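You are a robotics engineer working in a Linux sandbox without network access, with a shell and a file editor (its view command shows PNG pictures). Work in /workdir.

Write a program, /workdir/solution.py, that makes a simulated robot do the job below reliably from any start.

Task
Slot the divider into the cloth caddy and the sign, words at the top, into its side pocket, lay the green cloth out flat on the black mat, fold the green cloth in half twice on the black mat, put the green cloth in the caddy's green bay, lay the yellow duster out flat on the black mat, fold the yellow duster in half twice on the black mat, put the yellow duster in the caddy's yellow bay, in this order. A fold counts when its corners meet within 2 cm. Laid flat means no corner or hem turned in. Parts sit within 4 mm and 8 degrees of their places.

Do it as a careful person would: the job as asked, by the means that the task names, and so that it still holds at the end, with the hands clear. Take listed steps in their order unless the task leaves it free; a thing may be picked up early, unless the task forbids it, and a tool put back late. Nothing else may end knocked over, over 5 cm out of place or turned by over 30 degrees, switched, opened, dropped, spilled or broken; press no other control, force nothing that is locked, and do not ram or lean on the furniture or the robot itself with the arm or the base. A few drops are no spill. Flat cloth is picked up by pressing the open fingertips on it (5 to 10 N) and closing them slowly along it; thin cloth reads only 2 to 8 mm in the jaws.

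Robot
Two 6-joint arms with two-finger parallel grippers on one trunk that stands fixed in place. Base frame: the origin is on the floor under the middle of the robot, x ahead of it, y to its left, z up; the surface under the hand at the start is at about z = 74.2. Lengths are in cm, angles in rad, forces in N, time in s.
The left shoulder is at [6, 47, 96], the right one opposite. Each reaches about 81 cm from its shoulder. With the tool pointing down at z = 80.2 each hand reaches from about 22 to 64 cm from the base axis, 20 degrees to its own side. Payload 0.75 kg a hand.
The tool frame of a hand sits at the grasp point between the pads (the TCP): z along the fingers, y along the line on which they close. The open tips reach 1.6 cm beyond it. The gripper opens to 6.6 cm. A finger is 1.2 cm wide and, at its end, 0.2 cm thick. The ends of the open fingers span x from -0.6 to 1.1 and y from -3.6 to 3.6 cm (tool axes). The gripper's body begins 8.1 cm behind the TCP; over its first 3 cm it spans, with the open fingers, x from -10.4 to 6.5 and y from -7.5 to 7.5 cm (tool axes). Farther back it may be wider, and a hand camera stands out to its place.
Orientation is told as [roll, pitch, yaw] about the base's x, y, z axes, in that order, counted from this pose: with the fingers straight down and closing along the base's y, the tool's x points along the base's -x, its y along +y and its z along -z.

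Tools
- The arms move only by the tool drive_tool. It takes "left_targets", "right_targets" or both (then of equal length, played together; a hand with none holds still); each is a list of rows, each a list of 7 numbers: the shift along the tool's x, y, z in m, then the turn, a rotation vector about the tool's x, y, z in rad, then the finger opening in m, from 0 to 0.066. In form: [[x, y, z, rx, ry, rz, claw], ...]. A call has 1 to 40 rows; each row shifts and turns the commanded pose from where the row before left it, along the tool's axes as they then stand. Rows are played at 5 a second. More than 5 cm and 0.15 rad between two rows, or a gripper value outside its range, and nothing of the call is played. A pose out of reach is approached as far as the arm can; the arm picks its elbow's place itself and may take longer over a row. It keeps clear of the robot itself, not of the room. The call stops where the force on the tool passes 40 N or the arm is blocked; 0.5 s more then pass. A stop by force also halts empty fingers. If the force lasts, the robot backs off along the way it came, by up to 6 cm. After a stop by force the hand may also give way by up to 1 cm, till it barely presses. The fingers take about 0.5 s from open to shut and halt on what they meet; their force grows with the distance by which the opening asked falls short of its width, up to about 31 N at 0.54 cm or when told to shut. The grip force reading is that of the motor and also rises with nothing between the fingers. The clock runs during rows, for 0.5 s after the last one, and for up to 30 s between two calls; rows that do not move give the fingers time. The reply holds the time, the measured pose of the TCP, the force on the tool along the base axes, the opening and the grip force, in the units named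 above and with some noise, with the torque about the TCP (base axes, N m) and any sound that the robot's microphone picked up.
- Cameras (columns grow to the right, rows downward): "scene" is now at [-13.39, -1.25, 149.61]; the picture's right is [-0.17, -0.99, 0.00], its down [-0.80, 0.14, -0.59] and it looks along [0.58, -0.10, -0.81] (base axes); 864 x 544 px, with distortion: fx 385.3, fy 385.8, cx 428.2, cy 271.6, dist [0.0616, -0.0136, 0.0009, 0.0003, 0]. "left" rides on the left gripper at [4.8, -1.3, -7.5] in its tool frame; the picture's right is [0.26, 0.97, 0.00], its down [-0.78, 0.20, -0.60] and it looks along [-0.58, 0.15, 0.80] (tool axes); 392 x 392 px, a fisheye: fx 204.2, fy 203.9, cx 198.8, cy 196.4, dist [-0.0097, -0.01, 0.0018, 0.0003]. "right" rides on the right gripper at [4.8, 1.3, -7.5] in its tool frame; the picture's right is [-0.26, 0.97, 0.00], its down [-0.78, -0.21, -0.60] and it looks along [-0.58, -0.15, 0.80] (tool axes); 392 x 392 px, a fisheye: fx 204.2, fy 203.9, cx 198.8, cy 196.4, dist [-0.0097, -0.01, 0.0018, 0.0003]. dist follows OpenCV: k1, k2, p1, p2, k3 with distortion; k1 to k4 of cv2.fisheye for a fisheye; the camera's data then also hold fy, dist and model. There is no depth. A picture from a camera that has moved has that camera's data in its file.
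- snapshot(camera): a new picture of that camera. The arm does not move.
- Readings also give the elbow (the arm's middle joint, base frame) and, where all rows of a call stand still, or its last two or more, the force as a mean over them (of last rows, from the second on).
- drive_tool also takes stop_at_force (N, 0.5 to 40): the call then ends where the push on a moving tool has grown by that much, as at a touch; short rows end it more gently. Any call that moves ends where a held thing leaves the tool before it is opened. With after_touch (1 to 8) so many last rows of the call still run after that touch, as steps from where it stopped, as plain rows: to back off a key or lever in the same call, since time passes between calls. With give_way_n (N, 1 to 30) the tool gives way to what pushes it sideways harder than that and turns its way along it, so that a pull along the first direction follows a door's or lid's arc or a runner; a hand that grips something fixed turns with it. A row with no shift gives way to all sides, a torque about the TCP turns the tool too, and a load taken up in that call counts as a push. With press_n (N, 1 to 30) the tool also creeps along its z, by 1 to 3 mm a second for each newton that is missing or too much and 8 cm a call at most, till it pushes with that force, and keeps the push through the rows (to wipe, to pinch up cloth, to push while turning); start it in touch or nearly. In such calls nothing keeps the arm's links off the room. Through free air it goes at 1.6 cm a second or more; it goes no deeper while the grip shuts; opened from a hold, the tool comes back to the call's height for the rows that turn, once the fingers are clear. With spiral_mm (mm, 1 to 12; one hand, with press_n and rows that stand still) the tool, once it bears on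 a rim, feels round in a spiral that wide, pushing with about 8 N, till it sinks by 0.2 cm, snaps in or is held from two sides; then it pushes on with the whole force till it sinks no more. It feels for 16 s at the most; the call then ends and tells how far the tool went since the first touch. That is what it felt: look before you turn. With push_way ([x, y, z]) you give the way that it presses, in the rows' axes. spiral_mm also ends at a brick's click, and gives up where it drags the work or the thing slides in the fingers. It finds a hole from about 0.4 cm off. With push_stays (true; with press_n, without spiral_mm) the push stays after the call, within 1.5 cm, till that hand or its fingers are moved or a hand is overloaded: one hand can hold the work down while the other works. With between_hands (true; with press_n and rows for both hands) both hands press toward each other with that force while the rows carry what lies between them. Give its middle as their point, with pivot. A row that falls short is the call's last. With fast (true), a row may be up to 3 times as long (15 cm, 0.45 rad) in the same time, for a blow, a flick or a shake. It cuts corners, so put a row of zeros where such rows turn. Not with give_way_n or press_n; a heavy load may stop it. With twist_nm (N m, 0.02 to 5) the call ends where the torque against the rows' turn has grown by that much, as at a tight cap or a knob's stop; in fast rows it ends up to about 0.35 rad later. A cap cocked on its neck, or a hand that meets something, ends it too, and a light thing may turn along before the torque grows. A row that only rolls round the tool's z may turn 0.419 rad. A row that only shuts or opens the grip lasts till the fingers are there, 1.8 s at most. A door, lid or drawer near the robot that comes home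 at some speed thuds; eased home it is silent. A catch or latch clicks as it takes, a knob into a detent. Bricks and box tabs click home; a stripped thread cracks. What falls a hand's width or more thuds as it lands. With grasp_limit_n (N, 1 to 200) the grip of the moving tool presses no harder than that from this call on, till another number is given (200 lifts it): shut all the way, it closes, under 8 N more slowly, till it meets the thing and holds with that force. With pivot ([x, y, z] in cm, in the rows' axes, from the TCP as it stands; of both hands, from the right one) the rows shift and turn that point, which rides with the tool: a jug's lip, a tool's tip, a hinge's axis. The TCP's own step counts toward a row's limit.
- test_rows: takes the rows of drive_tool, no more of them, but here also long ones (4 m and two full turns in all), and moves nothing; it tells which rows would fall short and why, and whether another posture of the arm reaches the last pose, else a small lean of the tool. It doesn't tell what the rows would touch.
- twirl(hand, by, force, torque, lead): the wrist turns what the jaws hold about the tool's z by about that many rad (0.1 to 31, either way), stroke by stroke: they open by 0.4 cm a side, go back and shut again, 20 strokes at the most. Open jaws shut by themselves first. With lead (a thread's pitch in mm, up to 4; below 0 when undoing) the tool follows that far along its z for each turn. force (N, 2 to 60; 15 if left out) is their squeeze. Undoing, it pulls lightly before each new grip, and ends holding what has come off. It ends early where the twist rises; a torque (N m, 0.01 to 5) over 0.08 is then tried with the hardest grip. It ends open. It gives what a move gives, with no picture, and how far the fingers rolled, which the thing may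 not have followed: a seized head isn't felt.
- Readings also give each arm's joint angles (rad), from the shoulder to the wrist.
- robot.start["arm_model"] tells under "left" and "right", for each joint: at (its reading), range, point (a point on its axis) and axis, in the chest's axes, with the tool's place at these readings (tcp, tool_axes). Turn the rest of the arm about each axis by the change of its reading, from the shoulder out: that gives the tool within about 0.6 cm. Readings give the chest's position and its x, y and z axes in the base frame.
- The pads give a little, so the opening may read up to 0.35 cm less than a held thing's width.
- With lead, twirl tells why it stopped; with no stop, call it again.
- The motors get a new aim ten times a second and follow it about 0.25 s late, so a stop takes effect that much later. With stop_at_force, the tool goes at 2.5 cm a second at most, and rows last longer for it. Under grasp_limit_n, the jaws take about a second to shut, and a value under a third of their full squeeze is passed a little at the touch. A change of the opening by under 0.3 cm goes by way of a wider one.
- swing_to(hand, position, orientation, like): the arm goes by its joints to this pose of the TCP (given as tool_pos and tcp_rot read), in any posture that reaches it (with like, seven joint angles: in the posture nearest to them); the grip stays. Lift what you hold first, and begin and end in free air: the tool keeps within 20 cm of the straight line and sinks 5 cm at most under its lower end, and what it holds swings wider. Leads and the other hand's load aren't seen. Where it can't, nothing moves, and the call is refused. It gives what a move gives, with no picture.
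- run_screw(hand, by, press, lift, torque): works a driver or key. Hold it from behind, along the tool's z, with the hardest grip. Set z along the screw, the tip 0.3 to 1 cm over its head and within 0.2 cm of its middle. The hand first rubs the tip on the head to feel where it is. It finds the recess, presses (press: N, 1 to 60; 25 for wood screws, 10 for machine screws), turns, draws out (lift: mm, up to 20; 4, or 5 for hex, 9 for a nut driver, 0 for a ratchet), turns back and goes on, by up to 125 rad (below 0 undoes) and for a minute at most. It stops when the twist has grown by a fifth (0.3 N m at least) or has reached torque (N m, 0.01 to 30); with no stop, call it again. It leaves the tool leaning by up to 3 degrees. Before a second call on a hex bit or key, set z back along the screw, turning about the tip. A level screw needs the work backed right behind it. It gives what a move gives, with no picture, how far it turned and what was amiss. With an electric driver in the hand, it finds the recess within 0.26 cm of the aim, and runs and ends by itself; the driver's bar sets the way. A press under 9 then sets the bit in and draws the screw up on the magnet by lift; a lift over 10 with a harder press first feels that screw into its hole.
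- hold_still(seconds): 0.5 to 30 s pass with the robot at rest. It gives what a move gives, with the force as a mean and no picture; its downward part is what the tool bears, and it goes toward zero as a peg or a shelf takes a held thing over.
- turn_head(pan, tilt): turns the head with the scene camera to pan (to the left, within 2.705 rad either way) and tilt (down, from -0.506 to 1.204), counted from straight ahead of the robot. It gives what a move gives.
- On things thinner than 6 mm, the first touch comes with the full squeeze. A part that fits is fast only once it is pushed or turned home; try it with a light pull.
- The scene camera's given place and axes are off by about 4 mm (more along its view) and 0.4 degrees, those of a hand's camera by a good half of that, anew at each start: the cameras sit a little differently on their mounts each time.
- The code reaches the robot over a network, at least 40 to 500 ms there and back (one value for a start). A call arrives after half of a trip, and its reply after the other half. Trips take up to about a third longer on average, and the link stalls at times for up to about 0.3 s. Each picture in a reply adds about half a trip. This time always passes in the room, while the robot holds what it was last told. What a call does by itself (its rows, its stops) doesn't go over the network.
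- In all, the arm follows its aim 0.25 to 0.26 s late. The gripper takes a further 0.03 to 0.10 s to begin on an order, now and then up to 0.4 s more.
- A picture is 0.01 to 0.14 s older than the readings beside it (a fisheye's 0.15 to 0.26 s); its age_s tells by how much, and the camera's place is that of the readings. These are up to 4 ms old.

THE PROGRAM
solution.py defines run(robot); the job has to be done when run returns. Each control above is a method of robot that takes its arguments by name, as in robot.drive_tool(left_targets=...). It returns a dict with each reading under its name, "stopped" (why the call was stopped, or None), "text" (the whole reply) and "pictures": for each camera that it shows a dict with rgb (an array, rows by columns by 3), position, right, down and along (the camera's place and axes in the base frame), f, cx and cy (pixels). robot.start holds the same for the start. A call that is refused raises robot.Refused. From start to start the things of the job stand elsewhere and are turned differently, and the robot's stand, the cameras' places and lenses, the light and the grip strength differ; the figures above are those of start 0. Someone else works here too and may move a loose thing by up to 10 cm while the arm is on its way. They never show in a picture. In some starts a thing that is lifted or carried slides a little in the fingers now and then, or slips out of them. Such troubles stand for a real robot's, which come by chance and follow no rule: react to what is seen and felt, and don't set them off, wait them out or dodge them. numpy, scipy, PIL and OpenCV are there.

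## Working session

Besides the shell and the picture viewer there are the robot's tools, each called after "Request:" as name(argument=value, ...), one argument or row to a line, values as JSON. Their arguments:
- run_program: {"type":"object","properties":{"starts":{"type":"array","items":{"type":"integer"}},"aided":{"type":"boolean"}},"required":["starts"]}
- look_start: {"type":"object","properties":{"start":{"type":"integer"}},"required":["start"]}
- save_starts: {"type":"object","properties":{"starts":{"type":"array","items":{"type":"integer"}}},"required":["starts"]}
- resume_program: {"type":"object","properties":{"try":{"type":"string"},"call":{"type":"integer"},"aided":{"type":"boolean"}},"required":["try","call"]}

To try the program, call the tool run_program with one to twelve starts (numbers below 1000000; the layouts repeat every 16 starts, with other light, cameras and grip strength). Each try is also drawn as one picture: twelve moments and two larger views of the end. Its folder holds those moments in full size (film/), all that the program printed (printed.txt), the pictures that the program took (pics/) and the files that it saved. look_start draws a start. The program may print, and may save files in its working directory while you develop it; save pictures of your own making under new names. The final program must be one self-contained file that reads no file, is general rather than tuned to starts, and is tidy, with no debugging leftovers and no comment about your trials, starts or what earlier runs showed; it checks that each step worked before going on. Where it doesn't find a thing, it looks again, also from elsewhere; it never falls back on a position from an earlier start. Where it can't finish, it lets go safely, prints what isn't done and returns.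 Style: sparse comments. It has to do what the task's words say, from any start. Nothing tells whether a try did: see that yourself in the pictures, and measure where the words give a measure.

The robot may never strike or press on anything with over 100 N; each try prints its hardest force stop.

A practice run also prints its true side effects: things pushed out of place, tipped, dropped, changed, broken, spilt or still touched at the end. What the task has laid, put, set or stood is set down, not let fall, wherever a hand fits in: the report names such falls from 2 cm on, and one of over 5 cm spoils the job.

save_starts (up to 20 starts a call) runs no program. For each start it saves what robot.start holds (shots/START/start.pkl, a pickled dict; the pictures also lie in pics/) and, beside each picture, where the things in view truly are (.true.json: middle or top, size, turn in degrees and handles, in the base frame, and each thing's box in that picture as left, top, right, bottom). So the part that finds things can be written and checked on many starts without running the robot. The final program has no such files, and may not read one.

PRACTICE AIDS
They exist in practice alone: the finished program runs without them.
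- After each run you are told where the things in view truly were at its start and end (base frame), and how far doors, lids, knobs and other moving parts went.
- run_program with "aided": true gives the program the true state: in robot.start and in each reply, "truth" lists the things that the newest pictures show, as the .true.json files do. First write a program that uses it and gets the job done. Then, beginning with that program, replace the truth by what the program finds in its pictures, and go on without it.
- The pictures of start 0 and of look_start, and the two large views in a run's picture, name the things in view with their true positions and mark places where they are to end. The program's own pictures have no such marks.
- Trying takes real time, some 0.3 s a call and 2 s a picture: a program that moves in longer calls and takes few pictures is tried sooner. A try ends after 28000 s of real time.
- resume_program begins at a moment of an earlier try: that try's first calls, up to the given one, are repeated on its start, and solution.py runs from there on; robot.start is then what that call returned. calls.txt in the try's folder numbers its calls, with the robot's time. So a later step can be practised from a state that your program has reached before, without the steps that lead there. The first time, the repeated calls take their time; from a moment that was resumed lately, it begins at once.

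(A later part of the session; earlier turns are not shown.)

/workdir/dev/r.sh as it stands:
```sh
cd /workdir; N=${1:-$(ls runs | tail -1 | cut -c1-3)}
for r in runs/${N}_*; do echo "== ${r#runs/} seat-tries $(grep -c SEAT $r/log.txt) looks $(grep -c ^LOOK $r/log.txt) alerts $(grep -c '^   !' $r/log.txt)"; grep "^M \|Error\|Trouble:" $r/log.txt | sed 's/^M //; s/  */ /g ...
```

Request:
run_program(
  starts=[100,101,102,103,104,105,106,107,108,109,110,111],
  aided=true,
)

```text
start 100: the program ran to its end; ended at 1290 s after 574 calls; force stops 0; side effects: none; picture: runs/088_start100/film.png
truly, at the start (base frame, cm): red divider middle [50.3, -5.5, 76.7], turned -102.0 degrees; white sign middle [47.7, -19.6, 77.7], turned -121.0 degrees; green cloth middle [38.2, 26.6, 76.8], its own corners [[44.0, 34.7, 75.1], [35.5, 30.0, 74.3], [30.8, 21.4, 74.3], [45.0, 33.8, 75.9]], 20% lying open; black mat top [47.7, -6.5, 74.2], turned -90.0 degrees; caddy's green bay top [38.4, -36.0, 74.4], turned -90.0 degrees; yellow duster middle [56.7, 24.0, 75.5], its own corners [[58.2, 31.0, 74.1], [60.7, 19.9, 74.1], [59.5, 19.0, 77.2], [52.8, 35.1, 74.2]], 31% lying open; caddy's yellow bay top [57.6, -36.0, 74.4], turned -90.0 degrees; cloth caddy middle [48.0, -37.0, 76.0], turned -90.0 degrees
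truly, at the end (base frame, cm): red divider middle [53.2, -4.3, 74.8], turned -90.0 degrees; white sign middle [48.0, -46.3, 77.9], turned -180.0 degrees; green cloth middle [37.3, -37.2, 75.6], its own corners [[30.4, -31.0, 75.9], [30.3, -31.2, 75.3], [30.3, -31.0, 74.7], [33.4, -28.8, 75.3]], 28% lying open; black mat top [47.7, -6.5, 74.2], turned -90.0 degrees; caddy's green bay top [38.4, -36.0, 74.4], turned -90.0 degrees; yellow duster middle [56.7, 24.0, 75.5], its own corners [[58.2, 31.0, 74.1], [60.7, 19.9, 74.1], [59.5, 19.0, 77.2], [52.8, 35.1, 74.2]], 31% lying open; caddy's yellow bay top [57.6, -36.0, 74.4], turned -90.0 degrees; cloth caddy middle [48.0, -37.0, 76.0], turned -90.0 degrees
CRASH

start 101: the program ran to its end; ended at 1296 s after 613 calls; force stops 0; side effects: none; picture: runs/088_start101/film.png
truly, at the start (base frame, cm): red divider middle [43.9, -0.2, 76.7], turned -58.0 degrees; white sign middle [56.0, -16.7, 77.7], turned -87.0 degrees; green cloth middle [33.7, 26.4, 76.7], its own corners [[39.6, 34.0, 74.8], [31.0, 29.6, 74.3], [26.1, 21.7, 74.3], [40.2, 34.3, 76.1]], 20% lying open; black mat top [47.7, -6.5, 74.2], turned -90.0 degrees; caddy's green bay top [38.4, -36.0, 74.4], turned -90.0 degrees; yellow duster middle [59.9, 22.6, 75.5], its own corners [[60.9, 30.7, 74.1], [64.0, 18.6, 74.1], [60.6, 22.3, 78.0], [54.4, 32.9, 74.2]], 29% lying open; caddy's yellow bay top [57.6, -36.0, 74.4], turned -90.0 degrees
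truly, at the end (base frame, cm): red divider middle [48.1, -35.9, 76.9], turned -90.0 degrees; white sign middle [48.0, -46.4, 77.9], turned 180.0 degrees; green cloth middle [30.8, 31.6, 76.2], its own corners [[33.7, 40.6, 74.8], [26.7, 34.1, 74.3], [25.4, 22.9, 74.6], [34.8, 41.4, 74.8]], 23% lying open; black mat top [47.7, -6.5, 74.2], turned -90.0 degrees; caddy's green bay top [38.4, -36.0, 74.4], turned -90.0 degrees; yellow duster middle [37.0, -3.9, 74.5], its own corners [[32.1, 10.0, 75.6], [31.0, 9.0, 74.3], [30.2, -17.7, 75.0], [30.7, -16.7, 75.9]], 50% lying open; caddy's yellow bay top [57.6, -36.0, 74.4], turned -90.0 degrees; cloth caddy middle [48.0, -37.0, 76.0], turned -90.0 degrees
CRASH

start 102: the program ran to its end; ended at 1266 s after 613 calls; force stops 0; side effects: wipes green is still touched; picture: runs/088_start102/film.png
truly, at the start (base frame, cm): red divider middle [54.7, -0.6, 76.7], turned -116.0 degrees; white sign middle [42.1, -18.2, 77.7], turned -108.0 degrees; green cloth middle [37.4, 25.9, 76.9], its own corners [[43.6, 32.6, 74.4], [35.0, 28.3, 74.3], [30.1, 21.3, 74.7], [41.3, 35.4, 78.7]], 20% lying open; black mat top [47.7, -6.5, 74.2], turned -90.0 degrees; caddy's green bay top [38.4, -36.0, 74.4], turned -90.0 degrees; yellow duster middle [56.7, 24.0, 75.5], its own corners [[58.2, 31.0, 74.1], [60.7, 19.9, 74.1], [59.5, 19.0, 77.2], [52.8, 35.1, 74.2]], 31% lying open; caddy's yellow bay top [57.6, -36.0, 74.4], turned -90.0 degrees
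truly, at the end (base frame, cm): red divider middle [48.3, -36.2, 76.9], turned -89.0 degrees; white sign middle [48.4, -46.5, 77.9], turned 0.0 degrees; green cloth middle [37.5, 18.9, 75.1], its own corners [[33.2, 4.1, 74.5], [43.6, 26.1, 74.3], [37.9, 27.3, 74.3], [35.7, 4.1, 75.6]], 43% lying open; black mat top [47.7, -6.5, 74.2], turned -90.0 degrees; caddy's green bay top [38.7, -36.2, 74.4], turned -89.0 degrees; yellow duster middle [56.8, 23.9, 75.5], its own corners [[58.2, 31.0, 74.1], [60.7, 19.9, 74.1], [59.8, 19.0, 77.2], [52.7, 35.1, 74.2]], 32% lying open; caddy's yellow bay top [57.9, -36.0, 74.4], turned -89.0 degrees; cloth caddy middle [48.4, -37.1, 76.0], turned -89.0 degrees
CRASH

start 103: the program ran to its end; ended at 1283 s after 582 calls; force stops 0; side effects: none; picture: runs/088_start103/film.png
truly, at the start (base frame, cm): red divider middle [51.0, -12.0, 76.7], turned -112.0 degrees; white sign middle [42.6, -7.8, 77.7], turned -126.0 degrees; green cloth middle [38.4, 17.8, 77.0], its own corners [[44.5, 24.8, 74.5], [35.7, 19.9, 74.3], [31.2, 13.0, 74.5], [42.3, 27.3, 79.6]], 20% lying open; black mat top [47.7, -6.5, 74.2], turned -90.0 degrees; caddy's green bay top [38.4, -36.0, 74.4], turned -90.0 degrees; yellow duster middle [56.7, 24.0, 75.5], its own corners [[58.2, 31.0, 74.1], [60.7, 19.9, 74.1], [59.5, 19.0, 77.2], [52.8, 35.1, 74.2]], 31% lying open; caddy's yellow bay top [57.6, -36.0, 74.4], turned -90.0 degrees; cloth caddy middle [48.0, -37.0, 76.0], turned -90.0 degrees
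truly, at the end (base frame, cm): red divider middle [48.1, -35.9, 76.9], turned -90.0 degrees; white sign middle [48.0, -46.3, 77.9], turned 180.0 degrees; green cloth middle [47.7, 8.5, 75.5], its own corners [[38.7, 4.7, 74.9], [39.5, 6.9, 75.7], [39.7, 12.2, 75.9], [37.9, 12.4, 74.4]], 34% lying open; black mat top [47.7, -6.5, 74.2], turned -90.0 degrees; caddy's green bay top [38.4, -36.0, 74.4], turned -90.0 degrees; yellow duster middle [42.8, -4.7, 75.0], its own corners [[56.0, 8.4, 76.8], [30.1, 8.2, 75.0], [30.0, -18.2, 74.4], [55.7, -17.8, 74.3]], 92% lying open; caddy's yellow bay top [57.6, -36.0, 74.4], turned -90.0 degrees; cloth caddy middle [48.0, -37.0, 76.0], turned -90.0 degrees
CRASH

start 104: the program ran to its end; ended at 1278 s after 715 calls; force stops 0; side effects: none; picture: runs/088_start104/film.png
truly, at the start (base frame, cm): red divider middle [52.8, -5.1, 76.7], turned -94.0 degrees; white sign middle [48.5, 0.2, 77.7], turned -69.0 degrees; green cloth middle [34.3, 30.0, 76.9], its own corners [[40.6, 36.7, 74.5], [31.8, 32.2, 74.3], [26.2, 25.2, 74.9], [38.2, 39.3, 77.9]], 20% lying open; black mat top [47.7, -1.5, 74.2], turned -90.0 degrees; caddy's green bay top [38.4, -31.0, 74.4], turned -90.0 degrees; yellow duster middle [63.1, 30.5, 75.7], its own corners [[66.1, 37.8, 74.1], [66.4, 25.7, 74.1], [62.4, 30.7, 77.0], [60.3, 42.1, 74.3]], 31% lying open; caddy's yellow bay top [57.6, -31.0, 74.4], turned -90.0 degrees; cloth caddy middle [48.0, -32.0, 76.0], turned -90.0 degrees
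truly, at the end (base frame, cm): red divider middle [48.4, -30.8, 76.9], turned -90.0 degrees; white sign middle [48.4, -41.2, 77.9], turned 0.0 degrees; green cloth middle [36.9, -3.8, 74.8], its own corners [[30.2, 10.2, 74.6], [30.0, -17.6, 74.7], [31.2, -17.6, 75.5], [32.2, 10.0, 76.0]], 52% lying open; black mat top [47.7, -1.5, 74.2], turned -90.0 degrees; caddy's green bay top [38.7, -30.9, 74.4], turned -90.0 degrees; yellow duster middle [63.1, 30.5, 75.7], its own corners [[66.1, 37.8, 74.1], [66.4, 25.7, 74.1], [62.4, 30.7, 77.0], [60.3, 42.1, 74.3]], 31% lying open; caddy's yellow bay top [57.9, -30.9, 74.4], turned -90.0 degrees; cloth caddy middle [48.3, -31.9, 76.0], turned -90.0 degrees
CRASH

start 105: the program ran to its end; ended at 1282 s after 689 calls; force stops 0; side effects: none; picture: runs/088_start105/film.png
truly, at the start (base frame, cm): red divider middle [57.9, -12.5, 76.7], turned -65.0 degrees; white sign middle [49.6, -6.8, 77.7], turned -86.0 degrees; green cloth middle [34.9, 25.7, 76.9], its own corners [[38.7, 34.1, 74.7], [31.5, 27.7, 74.3], [29.7, 17.9, 74.3], [35.9, 35.7, 77.7]], 19% lying open; black mat top [47.7, -6.5, 74.2], turned -90.0 degrees; caddy's green bay top [38.4, -36.0, 74.4], turned -90.0 degrees; yellow duster middle [56.7, 24.0, 75.5], its own corners [[58.2, 31.0, 74.1], [60.7, 20.0, 74.1], [59.5, 19.0, 77.2], [52.7, 35.1, 74.2]], 31% lying open; caddy's yellow bay top [57.6, -36.0, 74.4], turned -90.0 degrees; cloth caddy middle [48.0, -37.0, 76.0], turned -90.0 degrees
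truly, at the end (base frame, cm): red divider middle [50.5, -37.1, 76.9], turned -105.0 degrees; white sign middle [48.3, -47.4, 77.9], turned -180.0 degrees; green cloth middle [34.0, 38.0, 76.0], its own corners [[32.4, 44.2, 74.3], [27.8, 36.0, 74.3], [34.7, 35.3, 80.7], [28.8, 46.4, 75.5]], 28% lying open; black mat top [47.7, -6.5, 74.2], turned -90.0 degrees; caddy's green bay top [38.5, -37.3, 74.4], turned -89.0 degrees; yellow duster middle [37.0, -4.1, 74.5], its own corners [[30.1, 9.4, 75.0], [30.9, 7.9, 75.5], [32.5, -18.4, 74.5], [30.9, -17.8, 75.1]], 51% lying open; caddy's yellow bay top [57.7, -37.0, 74.4], turned -89.0 degrees; cloth caddy middle [48.1, -38.1, 76.0], turned -89.0 degrees
CRASH

start 106: the program ran to its end; ended at 1252 s after 655 calls; force stops 0; side effects: wipes green is still touched; picture: runs/088_start106/film.png
truly, at the start (base frame, cm): red divider middle [53.1, -14.4, 76.7], turned -117.0 degrees; white sign middle [37.4, -13.2, 77.7], turned -107.0 degrees; green cloth middle [35.9, 27.9, 77.1], its own corners [[40.4, 35.6, 74.7], [33.0, 29.7, 74.3], [29.6, 21.7, 74.5], [40.9, 36.6, 77.8]], 19% lying open; black mat top [47.7, -6.5, 74.2], turned -90.0 degrees; caddy's green bay top [38.4, -36.0, 74.4], turned -90.0 degrees; yellow duster middle [56.7, 24.0, 75.5], its own corners [[58.2, 31.0, 74.1], [60.7, 20.0, 74.1], [59.5, 19.0, 77.2], [52.7, 35.1, 74.2]], 31% lying open; caddy's yellow bay top [57.6, -36.0, 74.4], turned -90.0 degrees; cloth caddy middle [48.0, -37.0, 76.0], turned -90.0 degrees
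truly, at the end (base frame, cm): red divider middle [48.1, -36.0, 76.9], turned -90.0 degrees; white sign middle [48.1, -46.2, 77.9], turned -180.0 degrees; green cloth middle [48.3, -5.2, 75.3], its own corners [[49.1, -25.4, 75.4], [40.1, -5.5, 75.0], [52.9, 12.8, 75.8], [38.4, -0.2, 74.6]], 37% lying open; black mat top [47.7, -6.5, 74.2], turned -90.0 degrees; caddy's green bay top [38.4, -36.0, 74.4], turned -90.0 degrees; yellow duster middle [56.8, 24.0, 75.5], its own corners [[58.2, 31.0, 74.1], [60.7, 20.0, 74.1], [59.7, 19.2, 77.1], [52.7, 35.1, 74.2]], 31% lying open; caddy's yellow bay top [57.6, -36.0, 74.4], turned -90.0 degrees; cloth caddy middle [48.0, -37.0, 76.0], turned -90.0 degrees
CRASH

start 107: the program ran to its end; ended at 1267 s after 711 calls; force stops 0; side effects: wipes yellow is still touched; picture: runs/088_start107/film.png
truly, at the start (base frame, cm): red divider middle [44.3, -0.7, 76.7], turned -91.0 degrees; white sign middle [54.5, -16.9, 77.7], turned -75.0 degrees; green cloth middle [37.9, 28.5, 77.0], its own corners [[42.5, 36.0, 74.4], [34.8, 30.4, 74.3], [31.6, 21.8, 74.3], [40.4, 38.1, 77.6]], 18% lying open; black mat top [47.7, -6.5, 74.2], turned -90.0 degrees; caddy's green bay top [38.4, -36.0, 74.4], turned -90.0 degrees; yellow duster middle [56.7, 24.0, 75.5], its own corners [[58.2, 31.0, 74.1], [60.7, 19.9, 74.1], [59.5, 19.0, 77.2], [52.8, 35.1, 74.2]], 31% lying open; caddy's yellow bay top [57.6, -36.0, 74.4], turned -90.0 degrees; cloth caddy middle [48.0, -37.0, 76.0], turned -90.0 degrees
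truly, at the end (base frame, cm): red divider middle [48.1, -35.9, 76.9], turned -90.0 degrees; white sign middle [48.1, -46.3, 77.9], turned 180.0 degrees; green cloth middle [37.9, 40.0, 76.5], its own corners [[42.6, 47.1, 74.3], [34.7, 41.9, 74.3], [30.5, 31.0, 74.8], [40.8, 49.4, 76.9]], 21% lying open; black mat top [47.7, -6.5, 74.2], turned -90.0 degrees; caddy's green bay top [38.4, -36.0, 74.4], turned -90.0 degrees; yellow duster middle [38.8, 17.1, 75.0], its own corners [[38.1, 9.5, 74.3], [34.6, 16.8, 75.0], [36.9, 33.1, 76.9], [39.8, 17.7, 74.1]], 36% lying open; caddy's yellow bay top [57.6, -36.0, 74.4], turned -90.0 degrees; cloth caddy middle [48.0, -37.0, 76.0], turned -90.0 degrees
CRASH

start 108: the program ran to its end; ended at 1258 s after 655 calls; force stops 0; side effects: none; picture: runs/088_start108/film.png
truly, at the start (base frame, cm): red divider middle [54.9, -1.1, 76.7], turned -95.0 degrees; white sign middle [53.3, -18.8, 77.7], turned -119.0 degrees; green cloth middle [38.3, 17.8, 76.9], its own corners [[44.6, 23.9, 74.6], [36.1, 20.5, 74.3], [30.8, 12.3, 74.5], [44.4, 26.4, 77.9]], 19% lying open; black mat top [47.7, -6.5, 74.2], turned -90.0 degrees; caddy's green bay top [38.4, -36.0, 74.4], turned -90.0 degrees; yellow duster middle [56.7, 24.0, 75.5], its own corners [[58.2, 31.0, 74.1], [60.7, 19.9, 74.1], [59.5, 19.0, 77.2], [52.8, 35.1, 74.2]], 31% lying open; caddy's yellow bay top [57.6, -36.0, 74.4], turned -90.0 degrees; cloth caddy middle [48.0, -37.0, 76.0], turned -90.0 degrees
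truly, at the end (base frame, cm): red divider middle [48.1, -36.1, 76.9], turned -90.0 degrees; white sign middle [48.0, -46.4, 77.9], turned 0.0 degrees; green cloth middle [47.3, -8.4, 74.9], its own corners [[53.5, 10.9, 74.9], [33.8, -8.2, 74.5], [51.9, -26.4, 74.3], [36.7, -8.5, 74.5]], 54% lying open; black mat top [47.7, -6.5, 74.2], turned -90.0 degrees; caddy's green bay top [38.5, -36.0, 74.4], turned -90.0 degrees; yellow duster middle [56.7, 24.0, 75.5], its own corners [[58.2, 31.0, 74.1], [60.7, 19.9, 74.1], [59.5, 18.9, 77.3], [52.8, 35.1, 74.2]], 31% lying open; caddy's yellow bay top [57.7, -36.0, 74.4], turned -90.0 degrees; cloth caddy middle [48.1, -37.0, 76.0], turned -90.0 degrees
CRASH

start 109: the program ran to its end; ended at 1283 s after 579 calls; force stops 0; side effects: none; picture: runs/088_start109/film.png
truly, at the start (base frame, cm): red divider middle [47.3, 8.9, 76.7], turned -74.0 degrees; white sign middle [39.6, -7.8, 77.7], turned -89.0 degrees; green cloth middle [35.8, 35.8, 76.9], its own corners [[39.2, 44.3, 74.5], [32.0, 37.4, 74.3], [30.4, 28.5, 74.3], [37.3, 45.7, 78.0]], 19% lying open; black mat top [47.7, 3.5, 74.2], turned -90.0 degrees; caddy's green bay top [38.4, -26.0, 74.4], turned -90.0 degrees; yellow duster middle [62.2, 33.0, 75.6], its own corners [[64.2, 41.1, 74.1], [66.0, 28.5, 74.1], [61.8, 31.9, 77.7], [58.2, 44.5, 74.1]], 33% lying open; caddy's yellow bay top [57.6, -26.0, 74.4], turned -90.0 degrees; cloth caddy middle [48.0, -27.0, 76.0], turned -90.0 degrees
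truly, at the end (base frame, cm): red divider middle [48.1, -26.0, 76.9], turned -90.0 degrees; white sign middle [48.1, -36.3, 77.9], turned 180.0 degrees; green cloth middle [34.6, 43.4, 76.7], its own corners [[37.7, 51.7, 74.3], [30.5, 44.9, 74.3], [29.6, 35.1, 74.5], [36.0, 53.5, 77.3]], 20% lying open; black mat top [47.7, 3.5, 74.2], turned -90.0 degrees; caddy's green bay top [38.4, -26.0, 74.4], turned -90.0 degrees; yellow duster middle [47.3, 2.8, 74.6], its own corners [[32.9, 15.7, 74.3], [38.2, -10.5, 74.3], [60.8, -9.8, 75.1], [58.2, 13.1, 75.2]], 77% lying open; caddy's yellow bay top [57.6, -26.0, 74.4], turned -90.0 degrees; cloth caddy middle [48.0, -27.0, 76.0], turned -90.0 degrees
truly, parts that move: light switch turns from -9 (shut) to 9 (open) degrees: 9 at the start, 9 to 9 on the way, 9 at the end
CRASH

start 110: the program ran to its end; ended at 1262 s after 642 calls; force stops 0; side effects: none; picture: runs/088_start110/film.png
truly, at the start (base frame, cm): red divider middle [54.3, -2.1, 76.7], turned -76.0 degrees; white sign middle [47.5, -6.7, 77.7], turned -93.0 degrees; green cloth middle [37.2, 26.4, 76.9], its own corners [[41.3, 34.3, 74.6], [34.1, 28.4, 74.3], [31.5, 18.8, 74.3], [39.6, 36.3, 78.5]], 18% lying open; black mat top [47.7, -6.5, 74.2], turned -90.0 degrees; caddy's green bay top [38.4, -36.0, 74.4], turned -90.0 degrees; yellow duster middle [56.7, 24.0, 75.5], its own corners [[58.2, 31.0, 74.1], [60.7, 19.9, 74.1], [59.5, 19.0, 77.2], [52.8, 35.1, 74.2]], 31% lying open; caddy's yellow bay top [57.6, -36.0, 74.4], turned -90.0 degrees; cloth caddy middle [48.0, -37.0, 76.0], turned -90.0 degrees
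truly, at the end (base frame, cm): red divider middle [48.0, -35.9, 76.9], turned -90.0 degrees; white sign middle [48.1, -46.3, 77.9], turned 0.0 degrees; green cloth middle [44.4, -5.3, 74.5], its own corners [[58.0, -19.2, 74.7], [58.2, 8.7, 74.5], [31.1, 8.6, 74.5], [30.7, -18.7, 74.5]], 100% lying open; black mat top [47.7, -6.5, 74.2], turned -90.0 degrees; caddy's green bay top [38.4, -36.0, 74.4], turned -90.0 degrees; yellow duster middle [56.7, 24.0, 75.5], its own corners [[58.2, 31.0, 74.1], [60.7, 19.9, 74.1], [59.5, 19.0, 77.2], [52.8, 35.1, 74.2]], 31% lying open; caddy's yellow bay top [57.6, -36.0, 74.4], turned -90.0 degrees; cloth caddy middle [48.0, -37.0, 76.0], turned -90.0 degrees
CRASH

start 111: the program ran to its end; ended at 1255 s after 600 calls; force stops 25, the hardest at 40 N; side effects: none; picture: runs/088_start111/film.png
truly, at the start (base frame, cm): red divider middle [48.2, 9.0, 76.7], turned -80.0 degrees; white sign middle [39.5, -6.8, 77.7], turned -110.0 degrees; green cloth middle [35.1, 38.9, 77.0], its own corners [[40.8, 45.8, 74.4], [32.3, 41.6, 74.3], [28.6, 33.0, 74.3], [39.4, 47.9, 77.1]], 18% lying open; black mat top [47.7, 3.5, 74.2], turned -90.0 degrees; caddy's green bay top [38.4, -26.0, 74.4], turned -90.0 degrees; yellow duster middle [61.2, 33.9, 75.7], its own corners [[62.8, 41.0, 74.1], [65.8, 29.6, 74.1], [62.3, 34.1, 78.4], [55.6, 44.5, 74.1]], 29% lying open; caddy's yellow bay top [57.6, -26.0, 74.4], turned -90.0 degrees; cloth caddy middle [48.0, -27.0, 76.0], turned -90.0 degrees
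truly, at the end (base frame, cm): red divider middle [48.1, -25.9, 76.9], turned -90.0 degrees; white sign middle [48.1, -36.3, 77.9], turned -180.0 degrees; green cloth middle [34.4, 41.9, 76.8], its own corners [[40.5, 47.8, 74.3], [31.7, 44.8, 74.3], [27.8, 34.7, 74.4], [39.3, 50.4, 77.0]], 18% lying open; black mat top [47.7, 3.5, 74.2], turned -90.0 degrees; caddy's green bay top [38.4, -26.0, 74.4], turned -90.0 degrees; yellow duster middle [34.4, -0.2, 75.6], its own corners [[34.9, 6.6, 74.4], [36.8, 7.6, 77.3], [37.7, -9.9, 75.3], [31.7, -5.4, 76.2]], 28% lying open; caddy's yellow bay top [57.6, -26.0, 74.4], turned -90.0 degrees; cloth caddy middle [48.0, -27.0, 76.0], turned -90.0 degrees
CRASH
```

```bash
cd /workdir; ls; bash dev/r.sh 088 | cut -c1-220 | head -80
```

```text
__pycache__
b.sh
dev
pics
runs
shots
solution.py
src
start0
v
== 088_start100 seat-tries 1 looks 28 alerts 5
divider 26 45.1 (array([50.64, -4.95, 76.7]), 77, array([0., 0., 1.])) {'centre': [50.3, -5.5, 76.7], 'yaw': -102.0, 'tilt': 0}
DROPPED divider
divider 42 77.0 (array([51.1, -2.9, 76.7]), 91, array([0., 0., 1.])) {'centre': [52.4, -3.4, 74.8], 'yaw': -90.0, 'tilt': 90}
divider 46 88.9 (array([51.1 , -2.91, 76.7]), 90, array([0., 0., 1.])) {'centre': [52.4, -3.4, 74.8], 'yaw': -90.0, 'tilt': 90}
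divider 53 105.0 (array([51.11, -2.9 , 76.7]), 90, array([0., 0., 1.])) {'centre': [52.4, -3.4, 74.8], 'yaw': -90.0, 'tilt': 90}
divider 58 118.7 (array([51.08, -2.92, 76.7]), 90, array([0., 0., 1.])) {'centre': [52.4, -3.4, 74.8], 'yaw': -90.0, 'tilt': 90}
divider 65 135.1 (array([51.11, -2.9 , 76.7]), 90, array([0., 0., 1.])) {'centre': [52.4, -3.4, 74.8], 'yaw': -90.0, 'tilt': 90}
divider 71 150.0 (array([51.11, -2.91, 76.7]), 90, array([0., 0., 1.])) {'centre': [52.4, -3.4, 74.8], 'yaw': -90.0, 'tilt': 90}
divider 75 161.8 (array([51.06, -2.92, 76.7]), 90, array([0., 0., 1.])) {'centre': [52.4, -3.4, 74.8], 'yaw': -90.0, 'tilt': 90}
divider 81 176.5 (array([51.1 , -2.87, 76.7]), 90, array([0., 0., 1.])) {'centre': [52.4, -3.4, 74.8], 'yaw': -90.0, 'tilt': 90}
FAILED Trouble('the divider is not in its place')
sign 86 189.6 (array([48. , -19.08, 77.7]), 59, array([0., 0., 1.])) {'centre': [47.7, -19.6, 77.7], 'yaw': -121.0, 'tilt': 0}
sign 108 230.9 (array([48.14, -45.72, 77.83]), 0, array([-0.01, -0.01, 1.])) {'centre': [48.0, -46.3, 77.9], 'yaw': -180.0, 'tilt': 0}
PLATES 230.9
CYCLE 0 {'shift1': 1.45, 'open1': 4.0, 'force1': 15, 'inset': 2.6, 'force': 24, 'farforce': 24, 'ridge': 0, 'rforce': 10, 'off': 0, 'tcant': 0.5, 'ecant': 0.3, 'touch': 0
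g flat0 156 t345 open 0.98 sides [27.1 27.1 27.6 27.2] z [0.6 0.3 0.3 0.3] box [28. 29.2] at [-4.6 1.6]
 short [0.47 1.8 1.29 0.78]
g flat1 166 t365 open 0.98 sides [27.1 26.9 27.3 27.3] z [0.6 0.3 0.3 0.3] box [28. 29.2] at [-4.6 1.6]
 short [0.55 1.84 1.35 0.8]
g f1 187 t410 WORST 1.8 [1.7 0.5 0.1] [-0.4 0.8 0.8] box [15.8 28.3] at [-16.6 1.7]
 cross 0 0 [-0.9 13.4]
 leans [0.63, 0.07] [32.9 -5.4] [42.6 -4.7]
 bar 43.37869631441257 0.35 -6.0
g f2 218 t474 XY 2.4 3d 2.5 [-0.2 1.1 0.2] [-0.4 -0.6 1.2] [1.3 1.1 1.8] box [15. 15.4] at [-16.9 5.7]
g f2h 220 t478 XY 2.4 3d 2.5 [-0.2 1.1 0.2] [-0.4 -0.6 1.2] [1.3 1.1 1.8] box [14.8 15.] at [-16.9 5.7]
 spine 0.82
 stow 0.9 26.1 room [11.3, 11.3, 10.9, 8.5, 2.8, 0.6]
g stow 238 t512 XY 3.2 3d 3.4 [-1.2 -0.4 0.4] [-1.6 -2.8 1.2] [-0.1 -1.7 1.9] box [15.5 16.2] at [-7.6 5.6]
DONE 512.9
CYCLE 1 {'shift1': 1.45, 'open1': 4.0, 'force1': 21, 'inset': 2.6, 'force': 24, 'farforce': 24, 'ridge': 0, 'rforce': 18, 'off': 2.5, 'tcant': 0.5, 'ecant': 0.3, 'touch':
 mishap 387 the cloth slipped
 mishap 399 the cloth slipped
g flat0 455 t1042 open 0.92 sides [27.7 26.2 25.3 26.4] z [0.3 1.5 0.3 0.3] box [27.8 29.4] at [-0.5 1.7]
 short [0.82 2.77 1.56 1.23]
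g flat1 467 t1066 open 0.92 sides [27.7 26.6 24.7 26.2] z [0.3 1.2 0.3 0.3] box [27.8 29.2] at [-0.5 1.6]
 short [0.85 2.45 1.71 1.35]
g flat0 486 t1108 open 0.99 sides [27. 27.4 27.4 27.2] z [0.4 1.1 0.3 0.3] box [28.2 29.6] at [-4.5 1.8]
 short [0.52 1.47 1.48 1.02]
g flat1 498 t1132 open 0.98 sides [27. 27.1 26.5 27.2] z [0.3 1. 0.3 0.3] box [28. 29.2] at [-4.5 1.6]
 short [0.5 1.35 1.6 0.9]
g f1 523 t1187 WORST 1.2 [-0.3 -0.8 0.4] [1. -0.4 0.6] box [15. 28.6] at [-16.9 1.6]
 cross 0 0 [-0.3 13.5]
 leans [0.63, 0.0] [33.3 -5.] [42.5 -4.7]
 bar 43.37869631441257 0.45 -6.0
g f2 552 t1246 XY 2.8 3d 2.8 [2. 1.2 0.6] [-0.1 -0.6 0.8] [0.3 0.1 1.4] box [15. 15.4] at [-16.8 6.1]
g f2h 554 t1251 XY 2.8 3d 2.8 [2. 1.2 0.6] [-0.1 -0.6 0.8] [0.3 0.1 1.4] box [15. 15.] at [-16.8 6.1]
 spine 0.82
 stow 1.8 25.5 room [11.2, 11.3, 10.9, 7.5, 2.8, 0.6]
g stow 572 t1285 XY 3.9 3d 3.9 [0. -0.2 0.6] [3.1 2.2 0.6] [0.1 0. 1.2] box [15.8 16.6] at [-7.3 5.5]
DONE 1285.7
CYCLE 2 {'shift1': 1.45, 'open1': 3.0, 'force1': 15, 'inset': 2.6, 'force': 24, 'farforce': 24, 'ridge': 0, 'rforce': 10, 'off': 0, 'tcant': -0.3, 'ecant': 0.3, 'touch': 
<run_path>.Trouble: time
== 088_start101 seat-tries 2 looks 32 alerts 3
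divider 26 36.5 (array([43.69, 0.13, 76.7]), 123, array([0., 0., 1.])) {'centre': [43.9, -0.2, 76.7], 'yaw': -58.0, 'tilt': 0}
DROPPED divider
divider 45 70.2 (array([40.56, -33.43, 74.8]), -5, array([0., 1., 0.])) {'centre': [40.7, -33.7, 75.0], 'yaw': -6.0, 'tilt': 90}
 loose right 4.91 4.91 [2.93 0.04 1.11]
divider 77 137.4 (array([34.32, -6.04, 76.7]), 70, array([0., 0., 1.])) {'centre': [34.5, -6.3, 76.7], 'yaw': -110.0, 'tilt': 0}
divider 99 174.3 (array([47.84, -35.72, 76.99]), 90, array([-0. , -0.03, 1.])) {'centre': [48.1, -35.9, 76.9], 'yaw': -90.0, 'tilt': 0}
sign 100 174.3 (array([55.84, -16.37, 77.7]), 94, array([0., 0., 1.])) {'centre': [56.0, -16.7, 77.7], 'yaw': -87.0, 'tilt': 0}
sign 126 216.5 (array([47.85, -46.03, 77.99]), 0, array([-0.01, -0.02, 1.])) {'centre': [48.1, -46.3, 77.9], 'yaw': 180.0, 'tilt': 0}
PLATES 216.5
CYCLE 0 {'shift1': 0.5, 'open1': 4.0, 'force1': 15, 'inset': 2.0, 'force': 12, 'farforce': 12, 'ridge': 1, 'rforce': 10, 'off': 0, 'tcant': 0.4, 'ecant': 0.0, 'touch': 0.
 mishap 195 the cloth slipped
 mishap 264 the cloth is not where it was seen
y flat0 354 t747 open 0.93 sides [24.7 26.4 26.8 25.9] z [0.1 0.1 0.5 0.1] box [27.6 28.4] at [-4.5 0.8]
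 short [2.7 1. 2.06 0.91]
y flat1 373 t782 open 0.93 sides [25.8 26.4 26.3 26.5] z [0.1 0.1 0.6 0.1] box [27.6 28.5] at [-4.9 0.7]
 short [1.49 1.15 2.5 0.79]
y flat0 390 t828 open 0.95 sides [24.8 26.6 25.9 26.6] z [0.1 0.1 0.1 0.1] box [27.9 28.2] at [-4.6 1.6]
 short [2.33 1.03 1.77 1.74]
y flat1 407 t861 open 0.93 sides [26.1 26.7 25.8 26.5] z [0.1 0.1 0.3 0.1] box [27.5 28.2] at [-5.3 1.5]
 short [1.11 0.93 2.27 1.16]
y flat0 425 t902 open 0.96 sides [26.6 26.8 25.9 27.2] z [0.2 0.1 0.9 0.1] box [27.9 28.4] at [-1.8 2.]
 short [1. 0.58 1.54 0.85]
y flat1 436 t920 open 0.95 sides [26.6 26.7 26.5 27.3] z [0.2 0.1 0.9 0.1] box [27.9 28.3] at [-1.6 2.]
 short [0.96 0.58 1.83 0.94]
y f1 460 t972 WORST 2.5 [0. -0.8 0.7] [-2.5 0.3 0.3] box [15.5 28.] at [-16.8 2.3]
 cross 0 0 [-0.6 13.8]
```

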